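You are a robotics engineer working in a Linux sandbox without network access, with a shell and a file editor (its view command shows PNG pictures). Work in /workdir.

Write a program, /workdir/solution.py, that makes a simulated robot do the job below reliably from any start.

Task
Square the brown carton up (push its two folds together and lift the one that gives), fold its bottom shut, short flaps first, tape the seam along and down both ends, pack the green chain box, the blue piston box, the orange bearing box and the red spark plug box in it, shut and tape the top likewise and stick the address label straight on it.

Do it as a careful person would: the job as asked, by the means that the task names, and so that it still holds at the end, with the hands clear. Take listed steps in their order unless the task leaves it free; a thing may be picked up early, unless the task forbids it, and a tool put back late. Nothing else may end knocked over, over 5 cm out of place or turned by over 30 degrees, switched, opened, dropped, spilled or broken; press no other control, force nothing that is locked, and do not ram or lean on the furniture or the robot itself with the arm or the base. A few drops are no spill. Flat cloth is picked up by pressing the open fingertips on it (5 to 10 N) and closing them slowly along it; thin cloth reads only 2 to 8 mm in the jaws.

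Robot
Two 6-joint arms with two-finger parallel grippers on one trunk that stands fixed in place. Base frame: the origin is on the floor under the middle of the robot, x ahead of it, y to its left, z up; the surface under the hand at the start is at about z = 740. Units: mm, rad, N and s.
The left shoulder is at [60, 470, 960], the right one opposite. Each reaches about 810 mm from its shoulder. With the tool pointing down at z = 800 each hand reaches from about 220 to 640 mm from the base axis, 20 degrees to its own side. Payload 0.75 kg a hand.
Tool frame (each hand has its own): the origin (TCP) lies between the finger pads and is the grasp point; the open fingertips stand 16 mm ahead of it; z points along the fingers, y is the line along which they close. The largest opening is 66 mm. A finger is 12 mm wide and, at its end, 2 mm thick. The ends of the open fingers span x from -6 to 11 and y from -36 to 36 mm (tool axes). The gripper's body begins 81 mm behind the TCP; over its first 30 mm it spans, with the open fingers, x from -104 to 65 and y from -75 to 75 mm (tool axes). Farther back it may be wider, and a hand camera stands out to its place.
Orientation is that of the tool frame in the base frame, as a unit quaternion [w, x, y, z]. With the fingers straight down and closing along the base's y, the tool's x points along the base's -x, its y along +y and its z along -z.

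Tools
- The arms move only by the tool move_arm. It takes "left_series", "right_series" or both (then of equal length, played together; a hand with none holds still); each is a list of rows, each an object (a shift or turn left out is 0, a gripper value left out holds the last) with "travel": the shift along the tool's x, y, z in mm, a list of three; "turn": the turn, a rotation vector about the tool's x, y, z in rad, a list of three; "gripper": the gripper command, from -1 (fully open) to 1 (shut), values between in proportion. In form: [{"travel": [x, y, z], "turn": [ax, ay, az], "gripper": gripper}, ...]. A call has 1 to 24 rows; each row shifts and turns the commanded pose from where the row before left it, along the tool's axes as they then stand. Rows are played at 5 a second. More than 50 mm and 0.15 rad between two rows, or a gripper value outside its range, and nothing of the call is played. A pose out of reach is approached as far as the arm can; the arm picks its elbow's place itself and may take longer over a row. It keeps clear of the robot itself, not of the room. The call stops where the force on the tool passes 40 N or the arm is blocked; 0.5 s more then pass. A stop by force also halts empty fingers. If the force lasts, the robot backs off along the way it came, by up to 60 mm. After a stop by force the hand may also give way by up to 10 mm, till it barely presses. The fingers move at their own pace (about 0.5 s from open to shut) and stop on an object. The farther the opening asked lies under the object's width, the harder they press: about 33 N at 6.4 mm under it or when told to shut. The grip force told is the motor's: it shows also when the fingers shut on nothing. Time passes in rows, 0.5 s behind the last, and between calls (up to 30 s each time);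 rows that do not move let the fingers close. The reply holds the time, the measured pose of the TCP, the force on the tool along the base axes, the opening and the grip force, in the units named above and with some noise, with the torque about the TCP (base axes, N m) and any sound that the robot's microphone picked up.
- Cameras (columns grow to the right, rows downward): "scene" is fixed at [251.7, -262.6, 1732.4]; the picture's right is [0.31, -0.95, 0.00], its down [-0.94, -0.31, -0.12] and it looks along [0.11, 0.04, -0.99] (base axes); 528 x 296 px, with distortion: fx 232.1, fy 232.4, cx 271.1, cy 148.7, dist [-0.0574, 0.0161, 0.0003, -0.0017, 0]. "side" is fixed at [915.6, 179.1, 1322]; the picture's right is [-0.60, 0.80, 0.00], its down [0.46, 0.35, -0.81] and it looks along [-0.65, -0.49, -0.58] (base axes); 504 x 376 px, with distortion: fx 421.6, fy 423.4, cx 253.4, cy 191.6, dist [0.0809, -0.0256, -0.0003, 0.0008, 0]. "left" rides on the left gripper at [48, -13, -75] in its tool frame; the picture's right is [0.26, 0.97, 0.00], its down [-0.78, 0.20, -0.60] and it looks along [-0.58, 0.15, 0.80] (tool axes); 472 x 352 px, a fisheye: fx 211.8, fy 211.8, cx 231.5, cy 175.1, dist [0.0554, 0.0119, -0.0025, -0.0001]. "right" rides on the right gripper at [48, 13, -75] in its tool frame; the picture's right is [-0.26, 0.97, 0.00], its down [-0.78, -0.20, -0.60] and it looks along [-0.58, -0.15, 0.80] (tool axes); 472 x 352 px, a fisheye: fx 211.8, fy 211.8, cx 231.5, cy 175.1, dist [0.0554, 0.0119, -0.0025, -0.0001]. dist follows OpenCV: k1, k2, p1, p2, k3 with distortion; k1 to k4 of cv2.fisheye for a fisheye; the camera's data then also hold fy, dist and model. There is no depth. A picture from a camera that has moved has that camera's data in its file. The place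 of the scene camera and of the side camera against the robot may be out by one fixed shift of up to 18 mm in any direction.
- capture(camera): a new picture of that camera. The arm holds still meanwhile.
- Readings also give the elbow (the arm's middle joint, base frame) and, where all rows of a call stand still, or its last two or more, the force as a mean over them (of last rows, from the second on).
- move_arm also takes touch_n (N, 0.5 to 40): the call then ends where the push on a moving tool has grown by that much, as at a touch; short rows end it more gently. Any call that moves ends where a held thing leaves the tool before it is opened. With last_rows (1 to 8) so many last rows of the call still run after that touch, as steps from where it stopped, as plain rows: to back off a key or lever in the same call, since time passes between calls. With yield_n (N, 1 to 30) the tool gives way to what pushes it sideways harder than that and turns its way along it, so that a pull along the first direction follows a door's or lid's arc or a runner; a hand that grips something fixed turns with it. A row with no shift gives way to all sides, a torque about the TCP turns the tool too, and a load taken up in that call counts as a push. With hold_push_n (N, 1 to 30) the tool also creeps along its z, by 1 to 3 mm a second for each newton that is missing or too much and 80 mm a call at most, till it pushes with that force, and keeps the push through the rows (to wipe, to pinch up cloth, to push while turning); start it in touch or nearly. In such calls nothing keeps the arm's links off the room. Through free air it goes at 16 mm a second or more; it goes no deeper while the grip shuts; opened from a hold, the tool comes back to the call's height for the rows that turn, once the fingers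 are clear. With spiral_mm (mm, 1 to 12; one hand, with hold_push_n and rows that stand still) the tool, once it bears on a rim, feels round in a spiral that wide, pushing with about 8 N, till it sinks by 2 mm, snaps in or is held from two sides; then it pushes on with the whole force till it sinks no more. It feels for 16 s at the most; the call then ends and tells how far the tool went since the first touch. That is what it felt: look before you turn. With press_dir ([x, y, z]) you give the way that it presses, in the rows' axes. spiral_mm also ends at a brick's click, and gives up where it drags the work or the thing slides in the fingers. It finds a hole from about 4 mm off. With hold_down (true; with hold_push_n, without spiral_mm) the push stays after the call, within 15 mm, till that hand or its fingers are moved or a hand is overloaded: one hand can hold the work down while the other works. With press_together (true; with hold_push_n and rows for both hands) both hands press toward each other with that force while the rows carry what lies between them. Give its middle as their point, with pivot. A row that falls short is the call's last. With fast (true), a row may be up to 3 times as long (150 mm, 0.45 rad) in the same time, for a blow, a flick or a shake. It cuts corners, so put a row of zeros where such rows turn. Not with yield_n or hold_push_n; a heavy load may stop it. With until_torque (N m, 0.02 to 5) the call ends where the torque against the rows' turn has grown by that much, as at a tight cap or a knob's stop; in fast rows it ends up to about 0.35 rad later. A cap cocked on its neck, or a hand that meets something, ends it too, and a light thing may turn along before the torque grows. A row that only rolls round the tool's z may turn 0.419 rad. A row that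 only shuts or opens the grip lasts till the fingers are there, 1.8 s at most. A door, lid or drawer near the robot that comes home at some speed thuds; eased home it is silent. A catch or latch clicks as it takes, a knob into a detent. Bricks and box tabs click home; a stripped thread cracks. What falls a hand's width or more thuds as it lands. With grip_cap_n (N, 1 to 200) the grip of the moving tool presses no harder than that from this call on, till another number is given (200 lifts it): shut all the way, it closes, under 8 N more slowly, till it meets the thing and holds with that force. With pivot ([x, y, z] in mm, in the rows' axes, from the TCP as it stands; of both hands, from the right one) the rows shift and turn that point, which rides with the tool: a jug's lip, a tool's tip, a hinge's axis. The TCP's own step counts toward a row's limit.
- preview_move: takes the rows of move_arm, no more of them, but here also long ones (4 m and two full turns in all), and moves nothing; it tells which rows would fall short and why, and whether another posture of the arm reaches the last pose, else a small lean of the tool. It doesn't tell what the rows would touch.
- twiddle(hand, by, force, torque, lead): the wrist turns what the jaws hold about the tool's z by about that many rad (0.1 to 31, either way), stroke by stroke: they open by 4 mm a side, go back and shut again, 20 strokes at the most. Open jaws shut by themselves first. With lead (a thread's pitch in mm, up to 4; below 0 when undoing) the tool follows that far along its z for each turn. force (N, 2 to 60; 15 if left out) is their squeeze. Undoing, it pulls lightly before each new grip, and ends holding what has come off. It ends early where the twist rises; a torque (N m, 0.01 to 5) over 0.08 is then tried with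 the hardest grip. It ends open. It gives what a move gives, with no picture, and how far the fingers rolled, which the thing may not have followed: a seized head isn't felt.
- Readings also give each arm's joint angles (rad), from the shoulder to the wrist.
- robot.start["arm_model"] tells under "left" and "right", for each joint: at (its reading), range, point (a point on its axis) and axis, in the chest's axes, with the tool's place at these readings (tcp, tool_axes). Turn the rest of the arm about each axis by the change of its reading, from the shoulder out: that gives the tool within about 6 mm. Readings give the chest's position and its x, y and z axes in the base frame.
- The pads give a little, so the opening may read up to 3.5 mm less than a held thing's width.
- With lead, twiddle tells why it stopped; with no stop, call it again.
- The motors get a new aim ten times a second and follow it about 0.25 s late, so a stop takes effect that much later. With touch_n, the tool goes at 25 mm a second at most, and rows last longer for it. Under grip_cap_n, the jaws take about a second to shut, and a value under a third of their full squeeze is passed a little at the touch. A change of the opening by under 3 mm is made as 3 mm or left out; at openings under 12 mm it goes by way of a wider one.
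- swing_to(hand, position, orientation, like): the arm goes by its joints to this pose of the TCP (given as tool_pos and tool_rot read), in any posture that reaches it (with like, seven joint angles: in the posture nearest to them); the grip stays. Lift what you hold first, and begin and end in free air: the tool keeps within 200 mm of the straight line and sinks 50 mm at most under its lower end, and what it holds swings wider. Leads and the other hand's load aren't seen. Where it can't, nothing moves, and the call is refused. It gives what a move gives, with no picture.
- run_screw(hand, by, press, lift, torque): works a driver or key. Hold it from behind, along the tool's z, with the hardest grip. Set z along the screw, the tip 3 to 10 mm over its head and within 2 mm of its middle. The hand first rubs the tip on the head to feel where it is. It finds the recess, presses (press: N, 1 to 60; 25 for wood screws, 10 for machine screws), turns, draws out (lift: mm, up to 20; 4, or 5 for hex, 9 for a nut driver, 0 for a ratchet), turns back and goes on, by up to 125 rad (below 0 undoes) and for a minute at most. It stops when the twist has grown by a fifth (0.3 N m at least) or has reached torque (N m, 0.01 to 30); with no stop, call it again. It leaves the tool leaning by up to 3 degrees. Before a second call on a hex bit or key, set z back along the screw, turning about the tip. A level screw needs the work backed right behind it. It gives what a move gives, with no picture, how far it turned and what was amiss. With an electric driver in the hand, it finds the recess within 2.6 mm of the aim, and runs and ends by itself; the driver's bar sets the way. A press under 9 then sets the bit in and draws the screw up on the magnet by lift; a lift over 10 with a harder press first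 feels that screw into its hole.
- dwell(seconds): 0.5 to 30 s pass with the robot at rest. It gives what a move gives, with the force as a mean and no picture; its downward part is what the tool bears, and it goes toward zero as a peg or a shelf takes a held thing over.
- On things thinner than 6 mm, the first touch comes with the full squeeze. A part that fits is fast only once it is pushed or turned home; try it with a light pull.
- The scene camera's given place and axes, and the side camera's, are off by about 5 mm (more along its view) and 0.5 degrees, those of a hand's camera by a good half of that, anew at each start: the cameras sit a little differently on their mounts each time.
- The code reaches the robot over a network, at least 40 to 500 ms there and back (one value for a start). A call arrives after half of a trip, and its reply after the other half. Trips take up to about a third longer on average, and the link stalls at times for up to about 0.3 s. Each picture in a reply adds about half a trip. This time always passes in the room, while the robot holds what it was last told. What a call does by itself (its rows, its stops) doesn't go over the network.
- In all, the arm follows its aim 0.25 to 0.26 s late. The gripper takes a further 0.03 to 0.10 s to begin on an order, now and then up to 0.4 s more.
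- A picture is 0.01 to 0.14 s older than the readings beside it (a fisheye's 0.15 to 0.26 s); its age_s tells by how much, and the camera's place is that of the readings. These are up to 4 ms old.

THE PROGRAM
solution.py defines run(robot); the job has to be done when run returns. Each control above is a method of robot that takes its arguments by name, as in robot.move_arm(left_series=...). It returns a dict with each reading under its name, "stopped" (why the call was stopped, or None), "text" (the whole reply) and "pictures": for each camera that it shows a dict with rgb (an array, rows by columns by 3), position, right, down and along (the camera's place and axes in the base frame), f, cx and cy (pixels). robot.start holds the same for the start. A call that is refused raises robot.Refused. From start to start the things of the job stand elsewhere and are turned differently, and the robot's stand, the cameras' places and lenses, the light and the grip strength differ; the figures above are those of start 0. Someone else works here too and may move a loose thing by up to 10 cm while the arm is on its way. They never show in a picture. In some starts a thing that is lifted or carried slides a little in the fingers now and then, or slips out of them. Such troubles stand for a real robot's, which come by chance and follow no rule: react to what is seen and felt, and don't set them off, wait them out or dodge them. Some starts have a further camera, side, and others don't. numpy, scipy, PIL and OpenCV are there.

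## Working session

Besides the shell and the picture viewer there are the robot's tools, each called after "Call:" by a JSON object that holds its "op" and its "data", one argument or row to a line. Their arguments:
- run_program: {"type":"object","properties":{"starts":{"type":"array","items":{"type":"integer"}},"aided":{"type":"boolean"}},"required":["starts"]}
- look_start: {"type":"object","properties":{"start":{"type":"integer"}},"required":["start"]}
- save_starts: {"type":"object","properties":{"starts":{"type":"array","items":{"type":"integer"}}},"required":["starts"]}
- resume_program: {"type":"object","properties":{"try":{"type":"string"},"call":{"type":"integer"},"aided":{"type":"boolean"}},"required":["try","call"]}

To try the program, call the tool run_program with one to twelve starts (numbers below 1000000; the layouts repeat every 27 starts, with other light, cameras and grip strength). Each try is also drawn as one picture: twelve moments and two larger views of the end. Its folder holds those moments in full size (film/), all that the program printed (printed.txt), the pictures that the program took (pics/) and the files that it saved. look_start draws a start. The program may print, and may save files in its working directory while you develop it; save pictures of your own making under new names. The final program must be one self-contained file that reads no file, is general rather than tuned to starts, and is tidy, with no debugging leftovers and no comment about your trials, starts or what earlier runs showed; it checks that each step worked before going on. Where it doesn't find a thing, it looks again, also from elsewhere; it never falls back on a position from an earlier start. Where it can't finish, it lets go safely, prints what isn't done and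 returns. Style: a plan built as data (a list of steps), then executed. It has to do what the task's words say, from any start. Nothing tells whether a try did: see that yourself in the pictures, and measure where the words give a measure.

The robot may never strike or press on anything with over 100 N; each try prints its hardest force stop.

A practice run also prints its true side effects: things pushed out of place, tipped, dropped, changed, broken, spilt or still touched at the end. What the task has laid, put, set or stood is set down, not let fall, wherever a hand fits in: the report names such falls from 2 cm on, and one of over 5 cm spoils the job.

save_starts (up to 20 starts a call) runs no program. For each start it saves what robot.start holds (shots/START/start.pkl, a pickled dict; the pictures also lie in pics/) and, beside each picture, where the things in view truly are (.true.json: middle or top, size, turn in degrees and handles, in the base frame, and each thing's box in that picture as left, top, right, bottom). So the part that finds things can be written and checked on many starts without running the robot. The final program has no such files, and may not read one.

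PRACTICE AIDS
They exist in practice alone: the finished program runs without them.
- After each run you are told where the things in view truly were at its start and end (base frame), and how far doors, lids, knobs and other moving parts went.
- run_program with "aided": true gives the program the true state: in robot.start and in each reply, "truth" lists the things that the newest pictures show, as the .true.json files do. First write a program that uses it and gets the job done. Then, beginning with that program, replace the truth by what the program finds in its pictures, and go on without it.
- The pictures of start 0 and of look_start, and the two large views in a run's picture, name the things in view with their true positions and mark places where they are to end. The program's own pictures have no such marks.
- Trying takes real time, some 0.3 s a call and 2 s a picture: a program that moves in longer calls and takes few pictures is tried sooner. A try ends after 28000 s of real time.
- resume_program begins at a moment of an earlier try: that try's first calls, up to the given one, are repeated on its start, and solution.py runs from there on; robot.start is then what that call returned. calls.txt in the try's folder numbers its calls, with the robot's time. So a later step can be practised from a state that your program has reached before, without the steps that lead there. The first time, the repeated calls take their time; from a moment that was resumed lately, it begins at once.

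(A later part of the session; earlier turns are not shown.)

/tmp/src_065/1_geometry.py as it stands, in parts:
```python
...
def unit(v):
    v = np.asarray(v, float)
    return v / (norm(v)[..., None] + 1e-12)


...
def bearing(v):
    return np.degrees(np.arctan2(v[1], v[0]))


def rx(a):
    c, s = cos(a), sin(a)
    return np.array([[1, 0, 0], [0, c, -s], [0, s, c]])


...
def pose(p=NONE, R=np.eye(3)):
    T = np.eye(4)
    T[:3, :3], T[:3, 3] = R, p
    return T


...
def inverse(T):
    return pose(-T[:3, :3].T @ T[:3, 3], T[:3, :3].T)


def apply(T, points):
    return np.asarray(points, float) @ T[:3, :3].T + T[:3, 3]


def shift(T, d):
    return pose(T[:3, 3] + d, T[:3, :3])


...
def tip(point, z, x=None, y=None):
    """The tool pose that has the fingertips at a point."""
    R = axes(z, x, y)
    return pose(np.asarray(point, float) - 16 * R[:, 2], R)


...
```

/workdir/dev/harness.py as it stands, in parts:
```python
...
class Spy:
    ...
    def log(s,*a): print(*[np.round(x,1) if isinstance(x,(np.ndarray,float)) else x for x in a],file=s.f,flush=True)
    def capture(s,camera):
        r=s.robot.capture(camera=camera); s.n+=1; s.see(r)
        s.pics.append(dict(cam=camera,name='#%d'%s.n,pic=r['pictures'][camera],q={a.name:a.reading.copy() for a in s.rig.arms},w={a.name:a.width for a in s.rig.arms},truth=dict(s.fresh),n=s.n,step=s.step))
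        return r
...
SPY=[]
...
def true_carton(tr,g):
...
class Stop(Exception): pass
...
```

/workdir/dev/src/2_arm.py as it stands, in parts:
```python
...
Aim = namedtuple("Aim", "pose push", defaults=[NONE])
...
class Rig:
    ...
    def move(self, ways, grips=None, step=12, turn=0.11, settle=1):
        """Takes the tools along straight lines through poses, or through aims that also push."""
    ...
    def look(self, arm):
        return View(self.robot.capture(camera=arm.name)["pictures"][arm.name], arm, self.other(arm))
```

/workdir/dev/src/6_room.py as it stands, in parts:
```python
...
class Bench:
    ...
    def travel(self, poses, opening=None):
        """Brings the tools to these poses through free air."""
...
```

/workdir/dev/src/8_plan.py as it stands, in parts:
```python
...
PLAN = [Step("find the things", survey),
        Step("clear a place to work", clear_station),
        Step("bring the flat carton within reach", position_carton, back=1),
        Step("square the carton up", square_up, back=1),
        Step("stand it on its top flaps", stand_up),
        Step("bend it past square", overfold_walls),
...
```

```bash
cd /workdir; sed -n 1,12p dev/src/7_steps.py; sed -n 312,464p dev/src/7_steps.py; cat dev/src/8_plan.py; sed -n 1,133p dev/src/5_carton.py
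```

```text
# ---------------------------------------------------------------- steps: finding things and handling boxes

def level(T):
    """The pose on the table that lies under this one."""
    return on_table(*T[:2, 3], bearing(T[:3, 0]))


def station_at(edge):
    """Where the carton is to stand so that both arms reach it, if the table's front edge lies so far off."""
    beyond = max(0, edge - 292)
    return on_table(385 + beyond, -110 + 0.35 * beyond, 150 - 0.14 * beyond)



def stand_up(bench):
    """Lifts the lying carton by a bottom flap and stands it on its top flaps."""
    arm, carton = bench.right, bench.carton
    flat = carton.pose @ inverse(lying(pose(), carton.shear).pose)
    hook, rise, lift = hooking(flat, carton.shear)
    bench.travel({arm: shift(hook[0], 15 * Z), bench.left: bench.resting(bench.left)}, OPEN)
    bench.move({arm: hook + rise}, step=13)
    bench.grip({arm: 0})
    bench.move({arm: lift[0]}, step=16)
    require(1 < arm.width < 5, "the hand did not get the flap")
    across = SHORT * heading(carton.shear)
    T = first_stand(bench) @ pose((LONG / 2 + 4, 0, 222) + across, axes(-Z, x=X))
    bench.move({arm: [lift[1], shift(T, 50 * Z), shift(T, 15 * Z)]}, step=20)
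    bench.move({arm: shift(T, -4 * Z)}, step=6)
    require(1 < arm.width < 5, "the flap slipped out of the hand")
    bench.grip({arm: 40})
    bench.slide({arm: 70 * Z}, step=18, settle=0)
    bench.locate(Carton(first_stand(bench) @ pose(LONG / 2 * X + across / 2), carton.shear + 3))


def overfold_walls(bench):
    """Holds the long flaps, and bends the carton past square so that its creases stay square."""
    left, right = bench.arms
    carton = bench.carton
    corner = carton.pose @ pose(-LONG / 2 * X - SHORT / 2 * heading(carton.shear))

    def hands(shear, rise):
        points = [(45, 0, 0), (LONG - 45, 0, 0) + SHORT * heading(shear)]
        return {arm: corner @ pose(point + (224 + rise) * Z, axes(leaning(side * X, 35), x=-side * X))
                for arm, point, side in zip(bench.arms, np.array(points), (-1, 1))}

    def course(*stages):
        return {arm: [hands(*stage)[arm] for stage in stages] for arm in bench.arms}
    bench.travel(hands(carton.shear, 60), 44)
    bench.move(hands(carton.shear, 0))
    bench.grip({left: 0, right: 0})
    require(all(1 < arm.width < 6 for arm in bench.arms), "the hands did not get the flaps")
    bench.move(course((carton.shear, 32), *[(shear, 32) for shear in (60, 75, 90, 105, 120, 135, 151)]), step=18)
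    require(all(1 < arm.width < 6 for arm in bench.arms), "a flap slipped out of the hand")
    bench.move(course(*[(shear, 32) for shear in (140, 125, 110, 90)], (90, 0)), step=16)
    bench.grip({left: 30, right: 30})
    bench.slide({left: 55 * Z, right: 55 * Z}, step=18, settle=0)
    bench.locate(Carton(corner @ pose((LONG / 2, SHORT / 2, 0)), 85))
    require(bench.carton.shear > 75, "the carton sprang back")


def carry_to_station(bench):
    """Takes the open carton by a long flap and sets it at the work place, unless it stands there."""
    arm, carton = bench.right, bench.carton.facing(bench.station[:3, 0])
    target, lift = replace(carton, pose=bench.station), 20 if carton.rim == ON_FLAPS else 3
    far, turn = apart(carton.pose, target.pose)
    if far < 15 and turn < 0.1 or min(carton.long) > 80:
        return

    def course(i, sense):
        grasp = pose(R=rx(-carton.flaps[i])) @ pose(51 * Z, axes(-Z, x=sense * X))
        start, end = carton.hinges()[i] @ grasp, target.hinges()[i] @ grasp
        carrying = [shift(between(start, end, k), lift * Z) for k in (0, 0.5, 1)]
        return [back(start, 60), start, *carrying, end, back(end, 65)]
    way = best([course(i, sense) for i in (2, 0) for sense in (-1, 1)],
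               lambda way: ease(arm, way, bench.solids(bench.carton)), what="carry the carton")
    bench.travel({arm: way[0], bench.left: bench.resting(bench.left)}, 40)
    bench.move({arm: way[1]})
    bench.grip({arm: 0})
    require(1 < arm.width < 6, "the hand did not get the flap")
    bench.move({arm: way[2:-1]}, step=14)
    bench.grip({arm: 30})
    bench.move({arm: way[-1]}, step=18, settle=0)
    bench.locate(target)


# ---------------------------------------------------------------- steps: folding flaps

# A stroke is a list of legs. A leg's rows give: the flap's angle, the fingertips' distance from the hinge and
# from the flap's outer face, the tilts of the left and the right hand, and the force on the flap.
SPREADING = [[(0, 100, -40, 42, 20, 0)],
             [(0, 50, -36, 40, 20, 0), (-20, 52, -18, 38, 20, -3), (-40, 52, -8, 32, 20, -5),
              (-60, 52, -4, 30, 20, -7), (-78, 52, -2, 30, 20, -7)],
             [(-60, 52, -4, 30, 20, 0), (-40, 52, -8, 32, 20, 0), (-20, 55, -22, 38, 20, 0), (0, 100, -20, 42, 20, 0)]]
TUCKING = [[(0, 100, 30, 30, 5, 0)],
           [(0, 56, 30, 30, 20, 0), (0, 56, 10, 30, 28, 0), (25, 56, 8, 30, 28, 4), (50, 54, 6, 25, 22, 4),
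            (75, 50, 4, 20, 12, 6), (100, 46, 2, 15, 4, 6), (120, 46, 2, 12, 0, 6), (140, 48, 2, 10, 0, 7),
            (165, 48, 2, 5, 0, 9)],
           [(140, 48, 6, 10, 0, 0), (120, 46, 6, 12, 0, 0), (100, 46, 6, 15, 0, 0), (75, 50, 8, 20, 0, 0),
            (20, 110, 0, 25, -5, 0)]]
SHUTTING = [[(-45, 110, 5, 42, 30, 0)],
            [(-62, 85, 5, 40, 30, 0), (-62, 70, 0, 40, 30, 0), (-30, 56, 10, 40, 30, 3), (0, 56, 8, 40, 30, 3),
             (25, 56, 8, 40, 30, 6), (50, 56, 6, 40, 30, 6), (70, 56, 4, 40, 30, 9), (90, 54, 3, 40, 30, 9)],
            [(60, 50, 8, 40, 30, 0), (30, 56, 25, 40, 30, 0), (0, 100, 25, 40, 30, 0)]]


def stroke(bench, legs, long):
    """Folds two opposite flaps at once, one with each hand, so that their forces cancel."""
    hinges = bench.carton.hinges()[0 if long else 1::2]

    def aim(arm, hinge, angle, reach, gap, left_tilt, right_tilt, force):
        flap, tilt = hinge @ pose(R=rx(-angle)), left_tilt if arm is bench.left else right_tilt
        toward = rz(32 if long and arm is bench.left else 0) @ -hinge[:3, 1]
        sideways = bench.carton.across * (0.55 * ramp(angle, 110, 40) if arm is bench.right and not long else 0)
        poses = (tip(apply(flap, (0, -gap, reach)), leaning(toward, tilt + more) - sideways, x=-toward)
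                 for more in (0, 3, 6, 10, 15, 20))
        return Aim(best(poses, lambda T: ease(arm, T, FIXTURES), 8, "fold the flaps"), force * flap[:3, 1])

    def ways(leg):
        return {arm: [aim(arm, hinge, *row) for row in leg] for arm, hinge in zip(bench.arms, hinges)}
    bench.travel(ways(legs[0]), 0)
    bench.move(ways(legs[1]), step=11)
    bench.move(ways(legs[2]), step=16, settle=0)


def spread_long_flaps(bench):
    carton = bench.carton
    if max(carton.long) > -28:
        stroke(bench, SPREADING, long=True)
        bench.locate(carton.folded(long=-42), carton)
    require(max(bench.carton.long) < -20, "the long flaps did not stay open")


def fold_short_flaps(bench):
    carton = replace(bench.carton, shear=88)
    stroke(bench, TUCKING, long=False)
    bench.locate(carton.folded(short=89), carton)
    require(min(bench.carton.short) > 76, "the short flaps did not stay down")


def fold_long_flaps(bench):
    carton = replace(bench.carton, shear=90)
    stroke(bench, SHUTTING, long=True)
    bench.locate(carton.folded(long=47), carton)
    require(min(bench.carton.long) > 30, "the long flaps did not fold over")


# ---------------------------------------------------------------- steps: taping

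GUN_GRASP = pose((-52, -18, 29), axes(-Z, x=X))
GUN_HANGING = pose((-65.4, -20.3, 25.3), ry(-50) @ axes(-Z, x=X))  # the tool, once the handle rests on the palm
ROLLER = np.array([141.5, -50.5, 29])

# The roller's course: its place along the seam and over the rim, the gun's slope, and the push along and upward.
HOVER = [(-128, 28, -12, 0, 0)]
FAR_END = [[(-135, -28, -12, 0, 0), (-116, -28, -12, 0, 0), (-96, -24, -12, 6, 1)], [(-96, 8, -12, 6, 2)]]
FAR_CORNER = [(-100, 24, -12, 4, 2), (-106, 40, -12, 0, 1), (-96, 40, -10, 0, 0)]
SEAM = [[(-96, 20, -10, 0, -7)], [(-55, 18, -3, 2, -7)], [(-15, 18, 0, 2, -7)], [(25, 18, 0, 2, -7)]]
NEAR_CORNER = [[(55, 18, 10, 1, -7), (86, 18, 25, 0, -7)], [(86, 17, 50, 0, -7), (86, 16, 72, 0, -8)],
               [(110, 16, 74, 0, -7)]]
NEAR_END = [[(128, 14, 76, 0, 0), (128, 7, 76, 0, 0)], [(118, 7, 76, 0, 0), (106, 10, 76, -5, 0)],
            [(106, -14, 76, -5, 0)]]
CUTTING = [[(112, -16, 55, -4, 0), (116, -24, 35, -4, 0), (130, -30, 25, 0, 0)],
           [(170, -20, 25, 0, 0), (185, 70, 20, 0, 0)]]


# ---------------------------------------------------------------- the plan

# After a mishap in a step, the work is taken up again so many steps back. If a step fails for good, the work
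# ends there, unless the later steps can do without it.
Step = namedtuple("Step", "what action arguments back vital", defaults=[(), 0, True])
TRIES = 4
ASIDE = (-25, -150, 0)


def closing(side):
    return [Step("set the carton at the work place to shut its " + side, carry_to_station),
            Step("spread the %s long flaps" % side, spread_long_flaps, back=1),
            Step("fold the %s short flaps" % side, fold_short_flaps, back=2),
            Step("fold the %s long flaps" % side, fold_long_flaps, back=3),
            Step("have the carton in place to tape its " + side, carry_to_station),
            Step("take the tape gun for the " + side, take_gun),
            Step("tape the %s seam" % side, tape_seam, back=2),
            Step("put the tape gun back after the " + side, return_gun, vital=False),
            Step("inspect the %s tape" % side, inspect_tape, back=4, vital=False)]


PLAN = [Step("find the things", survey),
        Step("clear a place to work", clear_station),
        Step("bring the flat carton within reach", position_carton, back=1),
        Step("square the carton up", square_up, back=1),
        Step("stand it on its top flaps", stand_up),
        Step("bend it past square", overfold_walls),
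        *closing("bottom"),
        Step("turn the carton upright", turn_over),
        Step("set the upright carton at the work place", carry_to_station),
        Step("spread the long flaps for packing", spread_long_flaps, back=1),
        Step("push the carton aside", push_carton, [ASIDE]),
        Step("pack the orange bearing box", pack, ["orange bearing box", [0], 43, 13, 8]),
        Step("pack the blue piston box", pack, ["blue piston box", [180], -14, -6, 8]),
        Step("pack the green chain box", pack, ["green chain box", [90, 270], -3, 0, 50]),
        Step("pack the red spark plug box", pack, ["red spark plug box", [90, 270], -2, 0, 72]),
        Step("push the carton back", push_carton, [(0, 0, 0)], vital=False),
        *closing("top"),
        Step("take the address label", take_label),
        Step("stick the address label on", stick_label, back=1),
        Step("inspect the address label", inspect_label, vital=False),
        Step("take the hands clear", clear_hands)]

RECOVERY = [Step("back off", withdraw),
            Step("put down what the hands hold", empty_hands),
            Step("find the carton again", refind_carton)]


def attempt(bench, step):
    """Carries a step out, and tells whether it worked."""
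    try:
        step.action(bench, *step.arguments)
    except (Trouble, bench.rig.robot.Refused) as trouble:
        print("Could not %s: %s." % (step.what, trouble))
        return False
    return True


def execute(bench, plan):
    """Works through the plan, and returns the steps that are left undone."""
    number, failures, skipped = 0, Counter(), []
    while number < len(plan):
        step, bench.retry = plan[number], failures[number]
        if attempt(bench, step):
            number += 1
            continue
        failures[number] += 1
        recovered = any(all(attempt(bench, remedy) for remedy in RECOVERY) for _ in range(TRIES))
        if recovered and failures[number] < TRIES:
            number = max(0, number - step.back)
        elif step.vital or bench.held:
            attempt(bench, plan[-1])
            break
        else:
            skipped.append(step)
            number += 1
    return skipped + plan[number:]


def run(robot):
    undone = execute(Bench(robot), PLAN)
    print("Not done: %s." % "; ".join(step.what for step in undone) if undone else "The carton is packed and labelled.")
# ---------------------------------------------------------------- the carton

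LONG, SHORT, WALL, FLAP = 203.0, 144.0, 101.0, 70.0
ON_FLAPS, ON_BOTTOM = 168.0, 100.0  # height of the upper hinges while it stands on its top flaps, or upright


@dataclass(frozen=True, eq=False)
class Carton:
    """The opened carton. Its frame lies under its middle, x along the long walls; flap angles count inward."""
    pose: np.ndarray
    shear: float = 90.0
    rim: float = ON_FLAPS
    flaps: tuple = (0, 0, 0, 0)

    def hinges(self):
        """The frames of the upper hinges of the -y, +x, +y and -x walls, each with y pointing inward."""
        across = heading(self.shear) * SHORT / 2
        walls = [(-across, 0, 4), (X * LONG / 2, self.shear, 0),
                 (across, 180, 4), (-X * LONG / 2, 180 + self.shear, 0)]
        return [self.pose @ pose(middle + (self.rim + rise) * Z, rz(turn)) for middle, turn, rise in walls]

    def solids(self):
        """Each wall, followed by its upper flap."""
        parts = []
        for hinge, half, angle in zip(self.hinges(), [LONG / 2, SHORT / 2] * 2, self.flaps):
            parts += [solid(hinge, (-half, -1.5, -self.rim), (half, 1.5, 0)),
                      solid(hinge @ pose(R=rx(-angle)), (3 - half, -1.5, 0), (half - 3, 1.5, FLAP))]
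        return parts

    def lines(self, step):
        """The edges that show: neither a crease that is not bent, nor what the shut long flaps cover."""
        points, directions = edges(self.solids(), step)
        x, y, z = apply(inverse(self.pose), points).T
        keep = (min(self.long) < 80) | (np.abs(x) > 95) | (np.abs(y) > 70) | (z > self.rim + 2)
        for hinge, angle in zip(self.hinges(), self.flaps):
            keep &= (abs(angle) > 15) | (norm(apply(inverse(hinge), points)[:, 1:]) > 1)
        return points[keep], directions[keep]

    def point(self, x, y, z):
        """A point given in the carton's axes, its height counted from the rim."""
        return apply(self.pose, (x, y, self.rim + z))

    @property
    def along(self):
        return self.pose[:3, 0]

    @property
    def across(self):
        return self.pose[:3, 1]

    @property
    def long(self):
        return self.flaps[0::2]

    @property
    def short(self):
        return self.flaps[1::2]

    def facing(self, along):
        """The same carton, its frame turned so that x points roughly this way."""
        if self.along @ along > 0:
            return self
        return replace(self, pose=self.pose @ pose(R=rz(180)), flaps=self.flaps[2:] + self.flaps[:2])

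    def folded(self, long=None, short=None):
        """The carton with a pair of its flaps at another angle."""
        return replace(self, flaps=tuple(old if new is None else new for old, new in zip(self.flaps, [long, short] * 2)))


def on_table(x, y, turn):
    return pose((x, y, TABLE), rz(turn))


def lying(flat, shear):
    """The carton on its side, opened from the flat one's pose to this angle."""
    middle = (SHORT / 2 * cos(shear), FLAP + WALL / 2, 2 + SHORT / 2 * sin(shear))
    return Carton(flat @ pose(middle, rx(90)), shear)


def outline_of(views, carton, step=8):
    return Outline(views, "shade", carton.lines(step), carton.solids())


def flap_seen(views, carton, i):
    """The carton with this flap at the angle that the views show; in doubt it stays as it is."""
    def turned(angle):
        return replace(carton, flaps=(*carton.flaps[:i], angle, *carton.flaps[i + 1:]))

    def free_edge(angle):
        hinge = carton.hinges()[i] @ pose(R=rx(-angle))
        points = apply(hinge, [(x, 0, FLAP) for x in np.linspace(-0.45, 0.45, 20) * (SHORT if i % 2 else LONG)])
        lines = points, np.tile(hinge[:3, 0], (len(points), 1))
        return Outline(views, "shade", lines, turned(angle).solids()).support([pose()], 2.2)[0]

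    def whole(angle):
        doubt = 0.2 * min(abs(angle - carton.flaps[i]), 20)
        return outline_of(views, turned(angle)).support([pose()], 2.2)[0] - doubt
    rivals = sorted(range(-10, 101, 6) if i % 2 else range(-62, 67, 6), key=free_edge)[-3:]
    angle = max([carton.flaps[i], *rivals], key=whole)
    return turned(max(angle + np.array([0, -1.5, 1.5, -3, 3, -4.5, 4.5]), key=free_edge))


Fit = namedtuple("Fit", "support clarity carton")
CLEAR = 0.11  # the clarity of a fit that can be trusted


def settled(views, carton, afar=False):
    """The carton shifted and turned to where the views show its edges best."""
    outline, trials = outline_of(views, carton), [NONE]
    if afar:
        trials = [*outline.peaks(24, 8), *outline_of(views, carton, 20).peaks(117, 36, 9)]
    placing, support = outline.fit(trials)
    return Fit(support, support / (outline.length + 20), replace(carton, pose=placing @ carton.pose))


def likeliest(views, guesses):
    """The carton as the views show it, starting from guesses at its shape and place."""
    def finest(cartons, afar=False):
        return max((settled(views, carton, afar) for carton in cartons), key=lambda fit: fit.support)
    fit = finest(guesses, True)
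    if fit.carton.pose[2, 2] < 0.5:
        return fit
    if fit.clarity < 0.13:
        fit = finest([fit.carton] + [replace(c, shear=c.shear + more) for c in guesses for more in (-18, 18)], True)
    for changes in ((0, -6, 6), (0, -2.5, 2.5)):
        carton = fit.carton
        for i in (0, 2, 1, 3):
            if min(carton.long) < (30 if i % 2 else 80):
                carton = flap_seen(views, carton, i)
        fit = finest([replace(carton, shear=carton.shear + change) for change in changes])
    return fit
```

```bash
cd /workdir; sed -n 1,22p dev/src/2_arm.py; sed -n 96,240p dev/src/2_arm.py; sed -n 1,20p dev/src/1_geometry.py; sed -n 120,140p dev/src/1_geometry.py; cat dev/build
```

```text
# ---------------------------------------------------------------- the arms

LOW = np.array([-3.054, -1.815, 0.035, -3.054, 0.10, -3.054])
HIGH = np.array([3.054, 1.2217, 3.1067, 3.054, 2.199, 3.054])
FLANGE = np.array([[0, 0, 1.0], [0, 1, 0], [-1, 0, 0]])
UPPER_ARM, FOREARM, HAND = np.array([60, 0, 300.0]), 300.0, 200.0
STICKING = np.array([5.0, 11.5, 10.0, 4.0, 2.5, 5.0]) / 1000  # rad by which a moving joint trails
GIVE = np.array([13.0, 4.0, 3.7, 12.0, 4.5, 12.0]) / 1e6  # rad per N mm
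OPEN = 66.0

# The hand as balls in the tool frame; a finger's y is counted from its pad.
FINGER = np.array([(x, r, z, r) for z, r, xs in ((12, 3, (-1, 6)), (0, 4, (-3, 9)), (-16, 6, (-4, 12)),
                                                 (-38, 9, (-5, 16)), (-60, 12, (-6, 20))) for x in xs], float)
PALM = np.array([(x, y, -93, 13) for x in (-17, 17) for y in (-62, -31, 0, 31, 62)]
                + [(46, 0, -82, 19), (-82, 0, -110, 24), (-50, 0, -120, 24),
                   (0, 0, -130, 38), (0, 0, -165, 36), (0, 0, -200, 36)], float)
TIPS = 2 * len(FINGER)

Aim = namedtuple("Aim", "pose push", defaults=[NONE])
Load = namedtuple("Load", "balls weight centre nose", defaults=[np.zeros((0, 4)), 0.0, NONE, NONE])


    def slack(self, q):
        """How far the joints are from their ends, in rad."""
        return min((q - self.zero - LOW).min(), (HIGH - q + self.zero).min())

    def yielding(self, q, sense, push):
        """By how much the joints fall short of their order at q: by sag, by friction, and under load and push."""
        T, points, directions = self.chain(q)
        R, load = T[:3, :3], self.load
        upper, fore, hand = points[2] - points[1], points[3] - points[2], 100 * R[:, 2] - 12 * R[:, 0]
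        weights = [NONE, 44 * upper + 44 * fore + 33 * hand, 30 * (fore + hand), 70 * hand, 56 * hand, 60 * hand]
        force = push + load.weight * Z
        torque = cross(R @ load.nose, push) + cross(R @ load.centre, load.weight * Z)
        sag = [cross(a, w)[2] / 1e6 for a, w in zip(directions, weights)]
        strain = [a @ (cross(T[:3, 3] - p, force) + torque) for p, a in zip(points, directions)]
        return np.array([sag, STICKING * sense, GIVE * strain])

    def order_for(self, q, sense, push):
        """What the soft joints must be told so that they come to rest at q."""
        return q - self.zero + [*self.softness, 1] @ self.yielding(q, sense, push)

    def learn(self):
        """Fits this arm's sag and friction anew, after a move through free air."""
        sag, friction, strain = self.yielding(self.aim, self.sense, self.push)
        self.lessons += list(zip(sag, friction, self.order - self.reading - strain))[:3]
        table = np.array(self.lessons)
        self.softness = np.linalg.lstsq(table[:, :2], table[:, 2], rcond=None)[0].clip(0, 1.3)

    def balls(self, q, opening=None, load=None):
        """The arm as balls: the fingers first, then the rest of the hand, the links and the load."""
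        T, points, _ = self.chain(q)
        finger = FINGER + [0, (self.opening if opening is None else opening) / 2, 0, 0]
        links = [(*(a + (b - a) * k), 30) for a, b, ks in ((points[3], points[2], np.linspace(0.15, 1, 6)),
                                                           (points[2], points[1], (0.2, 0.4, 0.6))) for k in ks]
        hand = np.vstack([finger, finger * [1, -1, 1, 1], PALM])
        return np.vstack([moved(T, hand), links, moved(T, (load or self.load).balls)])


def clearance(a, b):
    """The least distance between two sets of balls."""
    return (norm(a[:, None, :3] - b[None, :, :3]) - a[:, None, 3] - b[None, :, 3]).min()


def as_aims(way):
    way = way if isinstance(way, list) else [way]
    return [a if isinstance(a, Aim) else Aim(a) for a in way]


def subdivide(ways, step, turn):
    """Cuts the arms' ways, which are of equal length, into equally many short steps."""
    fine = {arm: way[:1] for arm, way in ways.items()}
    for i in range(1, len(next(iter(ways.values())))):
        legs = {arm: way[i - 1:i + 1] for arm, way in ways.items()}
        rows = max(max(*np.divide(apart(a.pose, b.pose), (step, turn)), norm(a.push - b.push) / 4, 1)
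                   for a, b in legs.values())
        rows = int(np.ceil(rows - 1e-6))
        for arm, (a, b) in legs.items():
            fine[arm] += [Aim(between(a.pose, b.pose, k), a.push + (b.push - a.push) * k)
                          for k in np.arange(1, rows + 1) / rows]
    return fine


class Rig:
    """Moves the two arms and takes pictures."""

    def __init__(self, robot):
        self.robot = robot
        self.left, self.right = self.arms = Arm("left", robot.start), Arm("right", robot.start)
        self.sounds = []

    def other(self, arm):
        return self.left if arm is self.right else self.right

    def take(self, reply):
        for arm in self.arms:
            arm.read(reply)
        for line in reply["text"].splitlines():
            if "heard:" in line:
                self.sounds += line.split("heard:")[1].replace(",", " ").split()
        return reply

    def play(self, paths, grips=None, settle=1, **options):
        """Takes the arms through lists of (joint angles, push); grips are openings in mm."""
        grips, tracks = grips or {}, {}
        length = max([len(path) for path in paths.values()], default=0) + settle
        for arm in (a for a in self.arms if a in paths or a in grips):
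            path = paths.get(arm) or [(arm.aim, arm.push)]
            q, sense = arm.aim, arm.sense
            tracks[arm] = [(q, sense, arm.push, arm.order, arm.command)]
            for following, push in path + path[-1:] * (length - len(path)):
                q, sense = following, np.clip(sense + (following - q) / 0.002, -1, 1)
                order = arm.order_for(q, sense, push)
                tracks[arm].append((q, sense, push, order, arm.forward(order)))
            arm.opening = grips.get(arm, arm.opening)
        i = 0
        while i < length:
            if any(np.greater(apart(t[i][4], t[i + 1][4]), (48, 0.145)).any() for t in tracks.values()):
                for arm, track in tracks.items():
                    middle = [(a + b) / 2 for a, b in zip(track[i][:4], track[i + 1][:4])]
                    track.insert(i + 1, (*middle, arm.forward(middle[3])))
                length += 1
            else:
                i += 1
        for first in range(0, length if tracks else 0, 24):
            self.send({arm: track[first:first + 25] for arm, track in tracks.items()}, grips, options)

    def send(self, tracks, grips, options):
        series = {}
        for arm, track in tracks.items():
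            grip = {"gripper": float(1 - 2 * grips[arm] / OPEN)} if arm in grips else {}
            steps = [inverse(a[4]) @ b[4] for a, b in zip(track, track[1:])]
            series[arm.name + "_series"] = [
                {"travel": d[:3, 3].tolist(), "turn": rotvec(d[:3, :3]).tolist(), **grip} for d in steps]
        reply = self.take(self.robot.move_arm(**series, **options))
        for arm, track in tracks.items():
            arm.aim, arm.sense, arm.push, arm.order, arm.command = track[-1]
        if reply["stopped"] or "out of reach" in reply["text"]:
            for arm in tracks:
                arm.restart()
                arm.emptied |= "%s hand): the held thing left" % arm.name in reply["text"]
            raise Trouble("a move ended early (%s)" % (reply["stopped"] or "out of reach"))

    def move(self, ways, grips=None, step=12, turn=0.11, settle=1):
        """Takes the tools along straight lines through poses, or through aims that also push."""
        ways = {arm: [Aim(arm.goal, arm.push)] + as_aims(way) for arm, way in ways.items()}
        paths = {arm: [(arm.solve(a.pose), a.push) for a in way[1:]]
                 for arm, way in subdivide(ways, step, turn).items()}
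        for arm, path in paths.items():
            qs = [arm.aim] + [q for q, _ in path]
            if any(q is None for q in qs) or np.abs(np.diff(qs, axis=0)).max() > 1:
                raise Trouble("the %s arm cannot follow its way" % arm.name)
        self.play(paths, grips, settle)

    def grip(self, grips, **options):
        self.play({}, grips, settle=2, **options)
        for arm in grips:
            arm.opening, arm.emptied = arm.width, False

    def slide(self, offsets, **manner):
        """Shifts the tools and ends their push."""
        self.move({arm: shift(arm.goal, offset) for arm, offset in offsets.items()}, **manner)

    def look(self, arm):
        return View(self.robot.capture(camera=arm.name)["pictures"][arm.name], arm, self.other(arm))


"""Makes up a flat carton, packs four boxes in it, tapes it shut and labels it.

Units are mm and N. Angles are in degrees, except joint angles, which are in rad.
A pose is a 4 x 4 matrix in the base frame; a solid is a (pose, half sizes) pair.
"""
import heapq
from collections import Counter, namedtuple
from dataclasses import dataclass, field, replace
from itertools import combinations, islice, product

import cv2
import numpy as np
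from scipy.optimize import least_squares
from scipy.spatial.transform import Rotation

X, Y, Z = np.eye(3)
NONE = np.zeros(3)
TABLE = 740.0



def axes(z, x=None, y=None):
    """The orientation with this z axis, and its x or y axis as near as can be to the one given."""
    z = unit(z)
    x = np.asarray(cross(y, z) if x is None else x, float)
    x = unit(x - z * (x @ z))
    return np.column_stack([x, cross(z, x), z])


def leaning(toward, tilt):
    """Where the fingers point when the hand leans from the vertical toward a level direction."""
    return -toward * sin(tilt) - Z * cos(tilt)


def tip(point, z, x=None, y=None):
    """The tool pose that has the fingertips at a point."""
    R = axes(z, x, y)
    return pose(np.asarray(point, float) - 16 * R[:, 2], R)


def solid(T, low, high):
#!/bin/bash
# build [dev settings...] ; "build final" leaves the harness out
cd /workdir
if [ "$1" == final ]; then cat dev/src/*.py | grep -v -E "self.score=|tape_cover|print\('  " > solution.py
else cat dev/src/*.py dev/harness.py > solution.py; for a in "$@"; do echo "$a" >> solution.py; done; [ -f dev/patch.py ] && cat dev/patch.py >> solution.py; fi
python -m pyflakes solution.py 2>/dev/null | head; python -c "import ast;ast.parse(open('/workdir/solution.py').read())"; wc -l solution.py
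```

```bash
cd /workdir; cat > dev/patch.py <<'EOF'
def tstate(bench,tag):
    spy=SPY[0]; spy.capture('scene'); t=true_carton(spy.truth,bench.carton); o=[]
    for arm,h in zip(bench.arms,t.hinges()[1::2]): o.append(apply(inverse(h),apply(arm.at,16*Z)).round().astype(int))
    spy.log('  X',tag,'c',(t.pose[:2,3]-bench.carton.pose[:2,3]).round(),'yaw %.0f shear %.1f'%(bearing(t.along),t.shear),'short',np.round(t.short),'tips',*o); return t
def exp(bench):
    hinges=bench.carton.hinges()[1::2]
    def aim(arm,hinge,angle,reach,gap,force,opening=24):
        out,side=(30,0) if arm is bench.left else (20,-20)
        flap=hinge@pose(R=rx(-angle)); inward,along=hinge[:3,1],hinge[:3,0]
        z=unit(-Z+inward*np.tan(np.radians(out))-along*np.tan(np.radians(side)))
        T=tip(apply(flap,(0,-gap,reach)),z,y=inward)
        return Aim(shift(T,opening/2*T[:3,1]),force*flap[:3,1])
    def go(row,**k): bench.move({a:aim(a,h,*row,**k) for a,h in zip(bench.arms,hinges)},step=11,settle=0)
    bench.travel({a:aim(a,h,0,100,14,0) for a,h in zip(bench.arms,hinges)},30)
    go((0,54,14,0)); t=tstate(bench,'in'); s0=t.shear
    bench.rig.look(bench.left); bench.rig.look(bench.right)
    go((0,54,2,0)); tstate(bench,0)
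    for a in (5,10,15,20,27,35,45,60,75):
        go((a,54,2,min(4,4*a/15))); t=tstate(bench,a)
        if t.shear<s0-12: break
    bench.rig.look(bench.left); bench.rig.look(bench.right)
    go((45,54,8,0)); go((15,70,10,0)); go((0,100,14,0)); tstate(bench,'end')
    raise Stop()
PLAN[:]=[s._replace(action=exp) if 'short' in s.what else s for s in PLAN]
EOF
dev/build; cat dev/sum; cat dev/harness.py | head -120
```

```text
2355 solution.py
#!/usr/bin/env python
"""sum <run prefix>: one block per try: troubles, covers, last step"""
import glob,sys,re
for d in sorted(glob.glob('/workdir/runs/%s*'%sys.argv[1]),key=lambda d:int(d.split('start')[1])):
    L=open(d+'/log.txt').read().split('\n'); n=int(d.split('start')[1]); out=[]; step=''; ks=[]; t=''
    for i,l in enumerate(L):
        if l.startswith('=='): step=l[3:]
        m=re.match(r'#(\d+) (\d+)s',l)
        if m: t=m.group(0)
        if l.startswith('!!') or l.startswith('Could not back') or l.startswith('Could not find the carton again') or 'Error' in l: out.append('  %s [%s] %s'%(t,step[:26],re.sub(r"TROUBLE Trouble|\[.*",'',l)[:130]))
        if 'cover' in l: out.append(l)
        if 'thud' in l: out.append('  %s thud [%s]'%(t,step[:26]))
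        m=re.search(r' k(0\.\d+) \d',l)
        if m: ks.append(float(m.group(1)))
    print('%s (L%d) end %s %s | k %s'%(d.split('/')[-1],n%27,t,step,sorted(ks)[:3])); print('\n'.join(out))


# ================= development harness =================
import pickle, time, traceback, os, glob, copy
np.set_printoptions(suppress=True,linewidth=200)
class Spy:
    def __init__(s, robot):
        s.robot=robot; s.start=robot.start; s.Refused=robot.Refused; s.n=0; s.pics=[]; s.truth={}; s.fresh={}; s.clock=robot.start.get('clock',0)
        s.f=open('log.txt','w'); s.t0=time.time(); s.rig=None; s.rec=[]; s.see(robot.start); s.last=robot.start; s.step=''
    def see(s,r):
        t=r.get('truth')
        if t:
            t=t['things'] if isinstance(t,dict) else t
            s.fresh={x['name']:x for x in t}; s.truth.update(s.fresh)
    def log(s,*a): print(*[np.round(x,1) if isinstance(x,(np.ndarray,float)) else x for x in a],file=s.f,flush=True)
    def capture(s,camera):
        r=s.robot.capture(camera=camera); s.n+=1; s.see(r)
        s.pics.append(dict(cam=camera,name='#%d'%s.n,pic=r['pictures'][camera],q={a.name:a.reading.copy() for a in s.rig.arms},w={a.name:a.width for a in s.rig.arms},truth=dict(s.fresh),n=s.n,step=s.step))
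        return r
    def __getattr__(s,k):
        def call(**kw):
            r=getattr(s.robot,k)(**kw); s.n+=1; s.clock=r.get('clock',s.clock); s.last=r; return r
        return call
    def report(s,arms):
        r=s.last; extra=[l for l in r['text'].split('\n') if not any(k in l for k in ['_tool_','_wrist_force','_ft_torque','_grip_width','_finger_force','_joint angles','_elbow','chest ','clock','joints allow','_mean force','stops so far'])]
        o=['%s %s e%s%s w%.1f f%.0f'%(a.name[0].upper(),apply(a.at,16*Z).round().astype(int),a.miss.round().astype(int),' p%s'%a.push.round().astype(int) if a.push.any() else '',a.width,norm(r[a.name+'_wrist_force'])) for a in arms]
        s.rec+=[(a.name,a.order.copy(),a.reading.copy(),a.sense.copy(),a.push.copy(),a.aim-a.zero,s.n) for a in arms]
        s.log('#%d %.0fs'%(s.n,s.clock),*o,*[e[:160] for e in extra])
    def state(s,cam=None):
        if cam: s.capture(cam)
        t=s.truth; ab=lambda k:''.join(w[0] for w in k.split()[2:] if w!='flap').upper()
        o=['%s:%d'%(ab(k),v['now']) for k,v in sorted(s.fresh.items()) if 'now' in v]
        for k in ('brown carton','brown carton inside','red tape gun'):
            if k in s.fresh and (k!='red tape gun' or 'gun' in s.step or 'tape' in s.step): o.append('| %s %s y%s t%s'%(k.split()[-1],[int(x) for x in t[k].get('centre',t[k].get('top'))],t[k].get('yaw'),t[k].get('tilt')))
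        for k in list(BOXES)+['address label']:
            if k in s.fresh and k in s.step: o.append('| %s %s y%s t%s'%(k.split()[0],[int(x) for x in t[k]['centre']],t[k].get('yaw'),t[k].get('tilt')))
        s.log('   T#%d pic%d'%(s.n,len(s.pics)-1),*o)
    def dump(s,**kw): pickle.dump(dict(pics=s.pics,rec=s.rec,**kw),open('dump.pkl','wb'))
_send=Rig.send
def _spied(self,tracks,grips,options):
    try: _send(self,tracks,grips,options)
    finally: self.robot.report(list(tracks))
Rig.send=_spied
TRUE={'tape gun':('red tape gun',0),'flat carton':('brown carton',0),'address label':('address label',90)}
SPY=[]
_find=Thing.find
def _found(self,views,reach=None,taken=()):
    ok=_find(self,views,reach,taken); s=SPY[0]; k,dy=TRUE.get(self.name,(self.name,0)); t=s.truth.get(k)
    e='' if not(ok and t) else 'err %s %.1f'%((self.place[:2]-t['centre'][:2]).round(1),wrap(self.turn-t['yaw']-dy,self.period or 360))
    if reach or not ok: s.log('   find',self.name,ok,'%.2f'%self.score,'' if not ok else '%s %.0f'%(self.place[:2].round(),self.turn),e)
    return ok
Thing.find=_found
_likeliest=likeliest
def likeliest(views,cartons):
    t0=time.process_time(); fit=_likeliest(views,cartons); c=fit.carton; s=SPY[0]; e=''
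    s.located.append((len(s.pics),len(views),[dict(vars(x)) for x in cartons],0,0))
    try:
        t=true_carton(s.truth,c); e='err %s %.1f sh%.0f fl%s'%((c.pose[:2,3]-t.pose[:2,3]).round(),wrap(bearing(c.along)-bearing(t.along),180),c.shear-t.shear,np.subtract(c.flaps,t.flaps).round().astype(int))
    except Exception: pass
    s.log('   locate %s y%.0f shear %.0f flaps %s k%.3f %.1fs'%(c.pose[:2,3].round(),bearing(c.along),c.shear,np.round(c.flaps).astype(int),fit.clarity,time.process_time()-t0),e)
    return fit

def roller_truth(spy,bench):
    spy.capture('scene'); g=spy.fresh.get('red tape gun'); w=spy.truth['brown carton']
    if not g: return spy.log('   gun unseen')
    arm=bench.right; G=arm.at@inverse(GUN_HANGING); c=np.array(g['centre']); h=np.array(g['handles'][0])
    def res(v):
        R=G[:3,:3]@Rotation.from_rotvec(v).as_matrix()
        return np.r_[h-c-R@[-93.5,-18,0],1.5*(np.degrees(np.arccos(abs(R[2,2])))-g['tilt']),v*12]
    v=least_squares(res,np.zeros(3)).x; R=G[:3,:3]@Rotation.from_rotvec(v).as_matrix()
    C=bench.carton; yaw=bearing(C.along); yaw+=wrap(w['yaw']-yaw,180); F=on_table(*w['centre'][:2],yaw)
    F=F@pose((0,72*np.sign(apply(inverse(F),C.pose[:3,3])[1]),C.rim))
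    f=lambda p:apply(inverse(F),p).round().astype(int)
    spy.log('      roller true',f(c+R@[141.5,-50.5,0]),'model',apply(inverse(C.pose@pose(C.rim*Z)),apply(G,ROLLER)).round().astype(int),'aim',apply(inverse(C.pose@pose(C.rim*Z)),apply(arm.goal@inverse(GUN_HANGING),ROLLER)).round().astype(int),'twist',np.degrees(v).round().astype(int),'carton',apply(inverse(C.pose),F[:3,3])[:2].round().astype(int),round(yaw-bearing(C.along)))
_move=Rig.move
def _traced(self,ways,*a,**k):
    _move(self,ways,*a,**k); spy=SPY[0]
    if TRACE and spy.step.startswith('tape') and self.right in ways and spy.truth: roller_truth(spy,spy.bench)
Rig.move=_traced
def tape_cover(views, carton):
    sides = np.arange(-40, 41, 2); out=[]
    for course,seeing in (([(-104, z) for z in range(0, -64, -4)],views[:1]), ([(x, 6) for x in range(-98, 99, 7)],views), ([(104, z) for z in range(0, -64, -4)],views[1:])):
        grid = np.array([[carton.point(x, y, z) for y in range(-16,17,2)] for x, z in course])
        c=np.max([sample(v.looks("orange"), v.project(grid)).mean(1) for v in seeing], 0)
        out.append(''.join(str(min(9,int(10*k))) for k in c))
    print('   cover',out[0][::-1],out[1],out[2])
def _enc(b,v):
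    if isinstance(v,Arm): return ('@arm',v.name)
    if isinstance(v,Thing): return ('@thing',v.name)
    if isinstance(v,Carton): return ('@carton',dict(vars(v)))
    if isinstance(v,Load): return ('@load',tuple(v))
    if isinstance(v,dict): return ('@dict',[(_enc(b,k),_enc(b,x)) for k,x in v.items()])
    if isinstance(v,list): return [_enc(b,x) for x in v]
    return v
def _carton(d):
    d=dict(d)
    if 'short' in d: d['flaps']=(d.pop('long'),d.pop('short'))*2
    return Carton(**d)
def true_carton(tr,g):
    w=tr['brown carton']; now=lambda k,d=None:tr.get('brown carton '+k,{}).get('now',d)
    shear=now('left wall',now('right wall')); shear=180-now('back wall',180-g.shear) if shear is None else shear
    if abs(g.pose[2,2])<0.5: return lying(on_table(*w['centre'][:2],w['yaw']),shear)
    up=w['centre'][2]<820; end=' top flap' if up else ' bottom flap'
    F=on_table(*w['centre'][:2],w['yaw'])
    if up: C=Carton(F@pose(-SHORT/2*heading(180-shear)),180-shear,ON_BOTTOM); names=['back','right','front','left']
    else: C=Carton(F@pose(SHORT/2*heading(shear)),shear,ON_FLAPS); names=['front','right','back','left']
    if C.along@g.along<0: C=replace(C,pose=C.pose@pose(R=rz(180))); names=names[2:]+names[:2]
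    return replace(C,flaps=tuple(now(n+end,a) for n,a in zip(names,g.flaps)))
def _things(b): return {t.name:t for t in (b.gun,b.label,b.flat,b.leaflet,*b.boxes.values())}
def _dec(b,v):
    if isinstance(v,list): return [_dec(b,x) for x in v]
    if isinstance(v,tuple) and v and isinstance(v[0],str):
        if v[0]=='@arm': return getattr(b,v[1])
        if v[0]=='@thing': return _things(b)[v[1]]
        if v[0]=='@carton': return _carton(v[1])
        if v[0]=='@load': return Load(*v[1])
        if v[0]=='@dict': return {_dec(b,k):_dec(b,x) for k,x in v[1]}
    return v
def snapshot(b):
    return dict(arms={a.name:{k:_enc(b,v) for k,v in vars(a).items()} for a in b.arms},things={k:t.pose for k,t in _things(b).items()},
```

Call:
{"op": "resume_program", "data": {
  "try": "068_start55",
  "call": 106,
  "aided": true
}}

```text
start 55: the program ran to its end; ended at 238 s after 34 calls; force stops 0; side effects: none; picture: runs/070_start55/film.png
truly, at the start (base frame, mm): brown carton middle [442.0, -186.0, 742.0], turned -87.0 degrees; green chain box middle [339.0, -14.0, 751.0], turned -162.0 degrees; brown carton inside top [397.0, -188.0, 813.0], turned -87.0 degrees; blue piston box middle [274.0, 125.0, 761.0], turned 50.0 degrees; orange bearing box middle [533.0, -33.0, 750.0], turned 68.0 degrees; red spark plug box middle [384.0, 149.0, 752.0], turned 16.0 degrees; address label middle [504.0, 108.0, 815.0], turned -80.0 degrees; brown carton left bottom flap middle [358.0, -160.0, 748.0], turned to 0.0 degrees (shut 90.0, open 0.0); brown carton front bottom flap middle [355.0, -190.0, 742.0], turned to 0.0 degrees (shut 90.0, open 0.0); brown carton left wall middle [440.0, -155.0, 748.0], turned to 2.0 degrees (shut 90.0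, open 0.0); brown carton back bottom flap middle [362.0, -330.0, 751.0], turned to 0.0 degrees (shut 90.0, open 0.0); brown carton back wall middle [449.0, -325.0, 751.0], turned to 178.0 degrees (shut 90.0, open 0.0); brown carton left top flap middle [523.0, -151.0, 748.0], turned to 0.0 degrees (shut 90.0, open 0.0); brown carton front top flap middle [528.0, -181.0, 742.0], turned to 0.0 degrees (shut 90.0, open 0.0); brown carton back top flap middle [535.0, -321.0, 751.0], turned to 0.0 degrees (shut 90.0, open 0.0); label feeder middle [529.0, 113.0, 777.0], turned -80.0 degrees
truly, at the end (base frame, mm): brown carton middle [343.0, -178.0, 861.0], turned -31.0 degrees; green chain box middle [277.0, 33.0, 751.0], turned -35.0 degrees; brown carton inside top [380.0, -116.0, 906.0], turned -31.0 degrees; blue piston box middle [274.0, 125.0, 761.0], turned 50.0 degrees; orange bearing box middle [547.0, -27.0, 750.0], turned 65.0 degrees; red spark plug box middle [384.0, 149.0, 752.0], turned 16.0 degrees; address label middle [504.0, 108.0, 815.0], turned -80.0 degrees; brown carton left bottom flap middle [318.0, -83.0, 937.0], turned to 35.6 degrees (shut 90.0, open 0.0); brown carton right bottom flap middle [460.0, -161.0, 937.0], turned to 37.3 degrees (shut 90.0, open 0.0); brown carton front bottom flap middle [333.0, -195.0, 941.0], turned to -35.3 degrees (shut 90.0, open 0.0); brown carton right wall middle [477.0, -175.0, 861.0], turned to 80.9 degrees (shut 90.0, open 0.0); brown carton left wall middle [302.0, -70.0, 861.0], turned to 80.9 degrees (shut 90.0, open 0.0); brown carton back bottom flap middle [447.0, -48.0, 940.0], turned to -39.3 degrees (shut 90.0, open 0.0); brown carton back wall middle [435.0, -67.0, 861.0], turned to 99.1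 degrees (shut 90.0, open 0.0); brown carton right top flap middle [477.0, -176.0, 779.0], turned to -1.2 degrees (shut 90.0, open 0.0); brown carton left top flap middle [301.0, -69.0, 779.0], turned to -1.3 degrees (shut 90.0, open 0.0)
truly, parts that move: brown carton left bottom flap turns from 90 (shut) to 0 (open) degrees: 0 at the start, -1.4 to 72 on the way, 35.6 at the end; brown carton front bottom flap turns from 90 (shut) to 0 (open) degrees: 0 at the start, -35.3 to 0 on the way, -35.3 at the end; brown carton left wall turns from 90 (shut) to 0 (open) degrees: 2 at the start, 2 to 82.7 on the way, 80.9 at the end; brown carton back bottom flap turns from 90 (shut) to 0 (open) degrees: 0 at the start, -39.4 to 0 on the way, -39.3 at the end; brown carton back wall turns from 90 (shut) to 0 (open) degrees: 178 at the start, 97.3 to 178 on the way, 99.1 at the end; brown carton left top flap turns from 90 (shut) to 0 (open) degrees: 0 at the start, -1.3 to 0 on the way, -1.3 at the end; brown carton front top flap turns from 90 (shut) to 0 (open) degrees: 0 at the start, 0 to 1.7 on the way, 1.7 at the end; brown carton back top flap turns from 90 (shut) to 0 (open) degrees: 0 at the start, 0 to 0 on the way, 0 at the end
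```

```bash
cd /workdir; grep -E "^  X|!!" runs/070_start55/log.txt; tail -5 runs/070_start55/log.txt | cut -c1-200
```

```text
  X in c [ 2. -7.] yaw 149 shear 82.7 short [-1.  0.] tips [-3 -7 63] [ 5  6 59]
  X 0 c [ 2. -7.] yaw 149 shear 82.7 short [-1.  0.] tips [-1  2 61] [ 5 17 54]
  X 5 c [ 3. -6.] yaw 149 shear 82.1 short [2. 2.] tips [-1  7 62] [ 5 22 53]
  X 10 c [ 2. -6.] yaw 150 shear 81.5 short [6. 6.] tips [-3 12 62] [ 3 26 54]
  X 15 c [ 2. -7.] yaw 149 shear 81.5 short [11. 10.] tips [-2 15 59] [ 4 30 53]
  X 20 c [ 2. -7.] yaw 149 shear 81.4 short [15. 12.] tips [-2 19 58] [ 4 31 52]
  X 27 c [ 2. -6.] yaw 150 shear 81.3 short [22. 16.] tips [-4 27 57] [ 2 33 51]
  X 35 c [ 2. -6.] yaw 150 shear 81.3 short [30. 26.] tips [-3 33 53] [ 2 40 48]
  X 45 c [ 2. -6.] yaw 150 shear 81.3 short [41. 39.] tips [-3 41 49] [ 3 49 43]
  X 60 c [ 2. -6.] yaw 150 shear 81.3 short [57. 59.] tips [-4 52 36] [ 2 60 32]
  X 75 c [ 2. -6.] yaw 150 shear 81.3 short [72. 76.] tips [-4 58 25] [ 2 65 21]
  X end c [ 1. -6.] yaw 149 shear 80.9 short [36. 37.] tips [ -3  -6 102] [  5   5 103]
!! TROUBLE Stop() []
         ~~~~~~~~~~~^^^^^^^^^^
  File "solution.py", line 2354, in exp
    raise Stop()
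<run_path>.Stop
```

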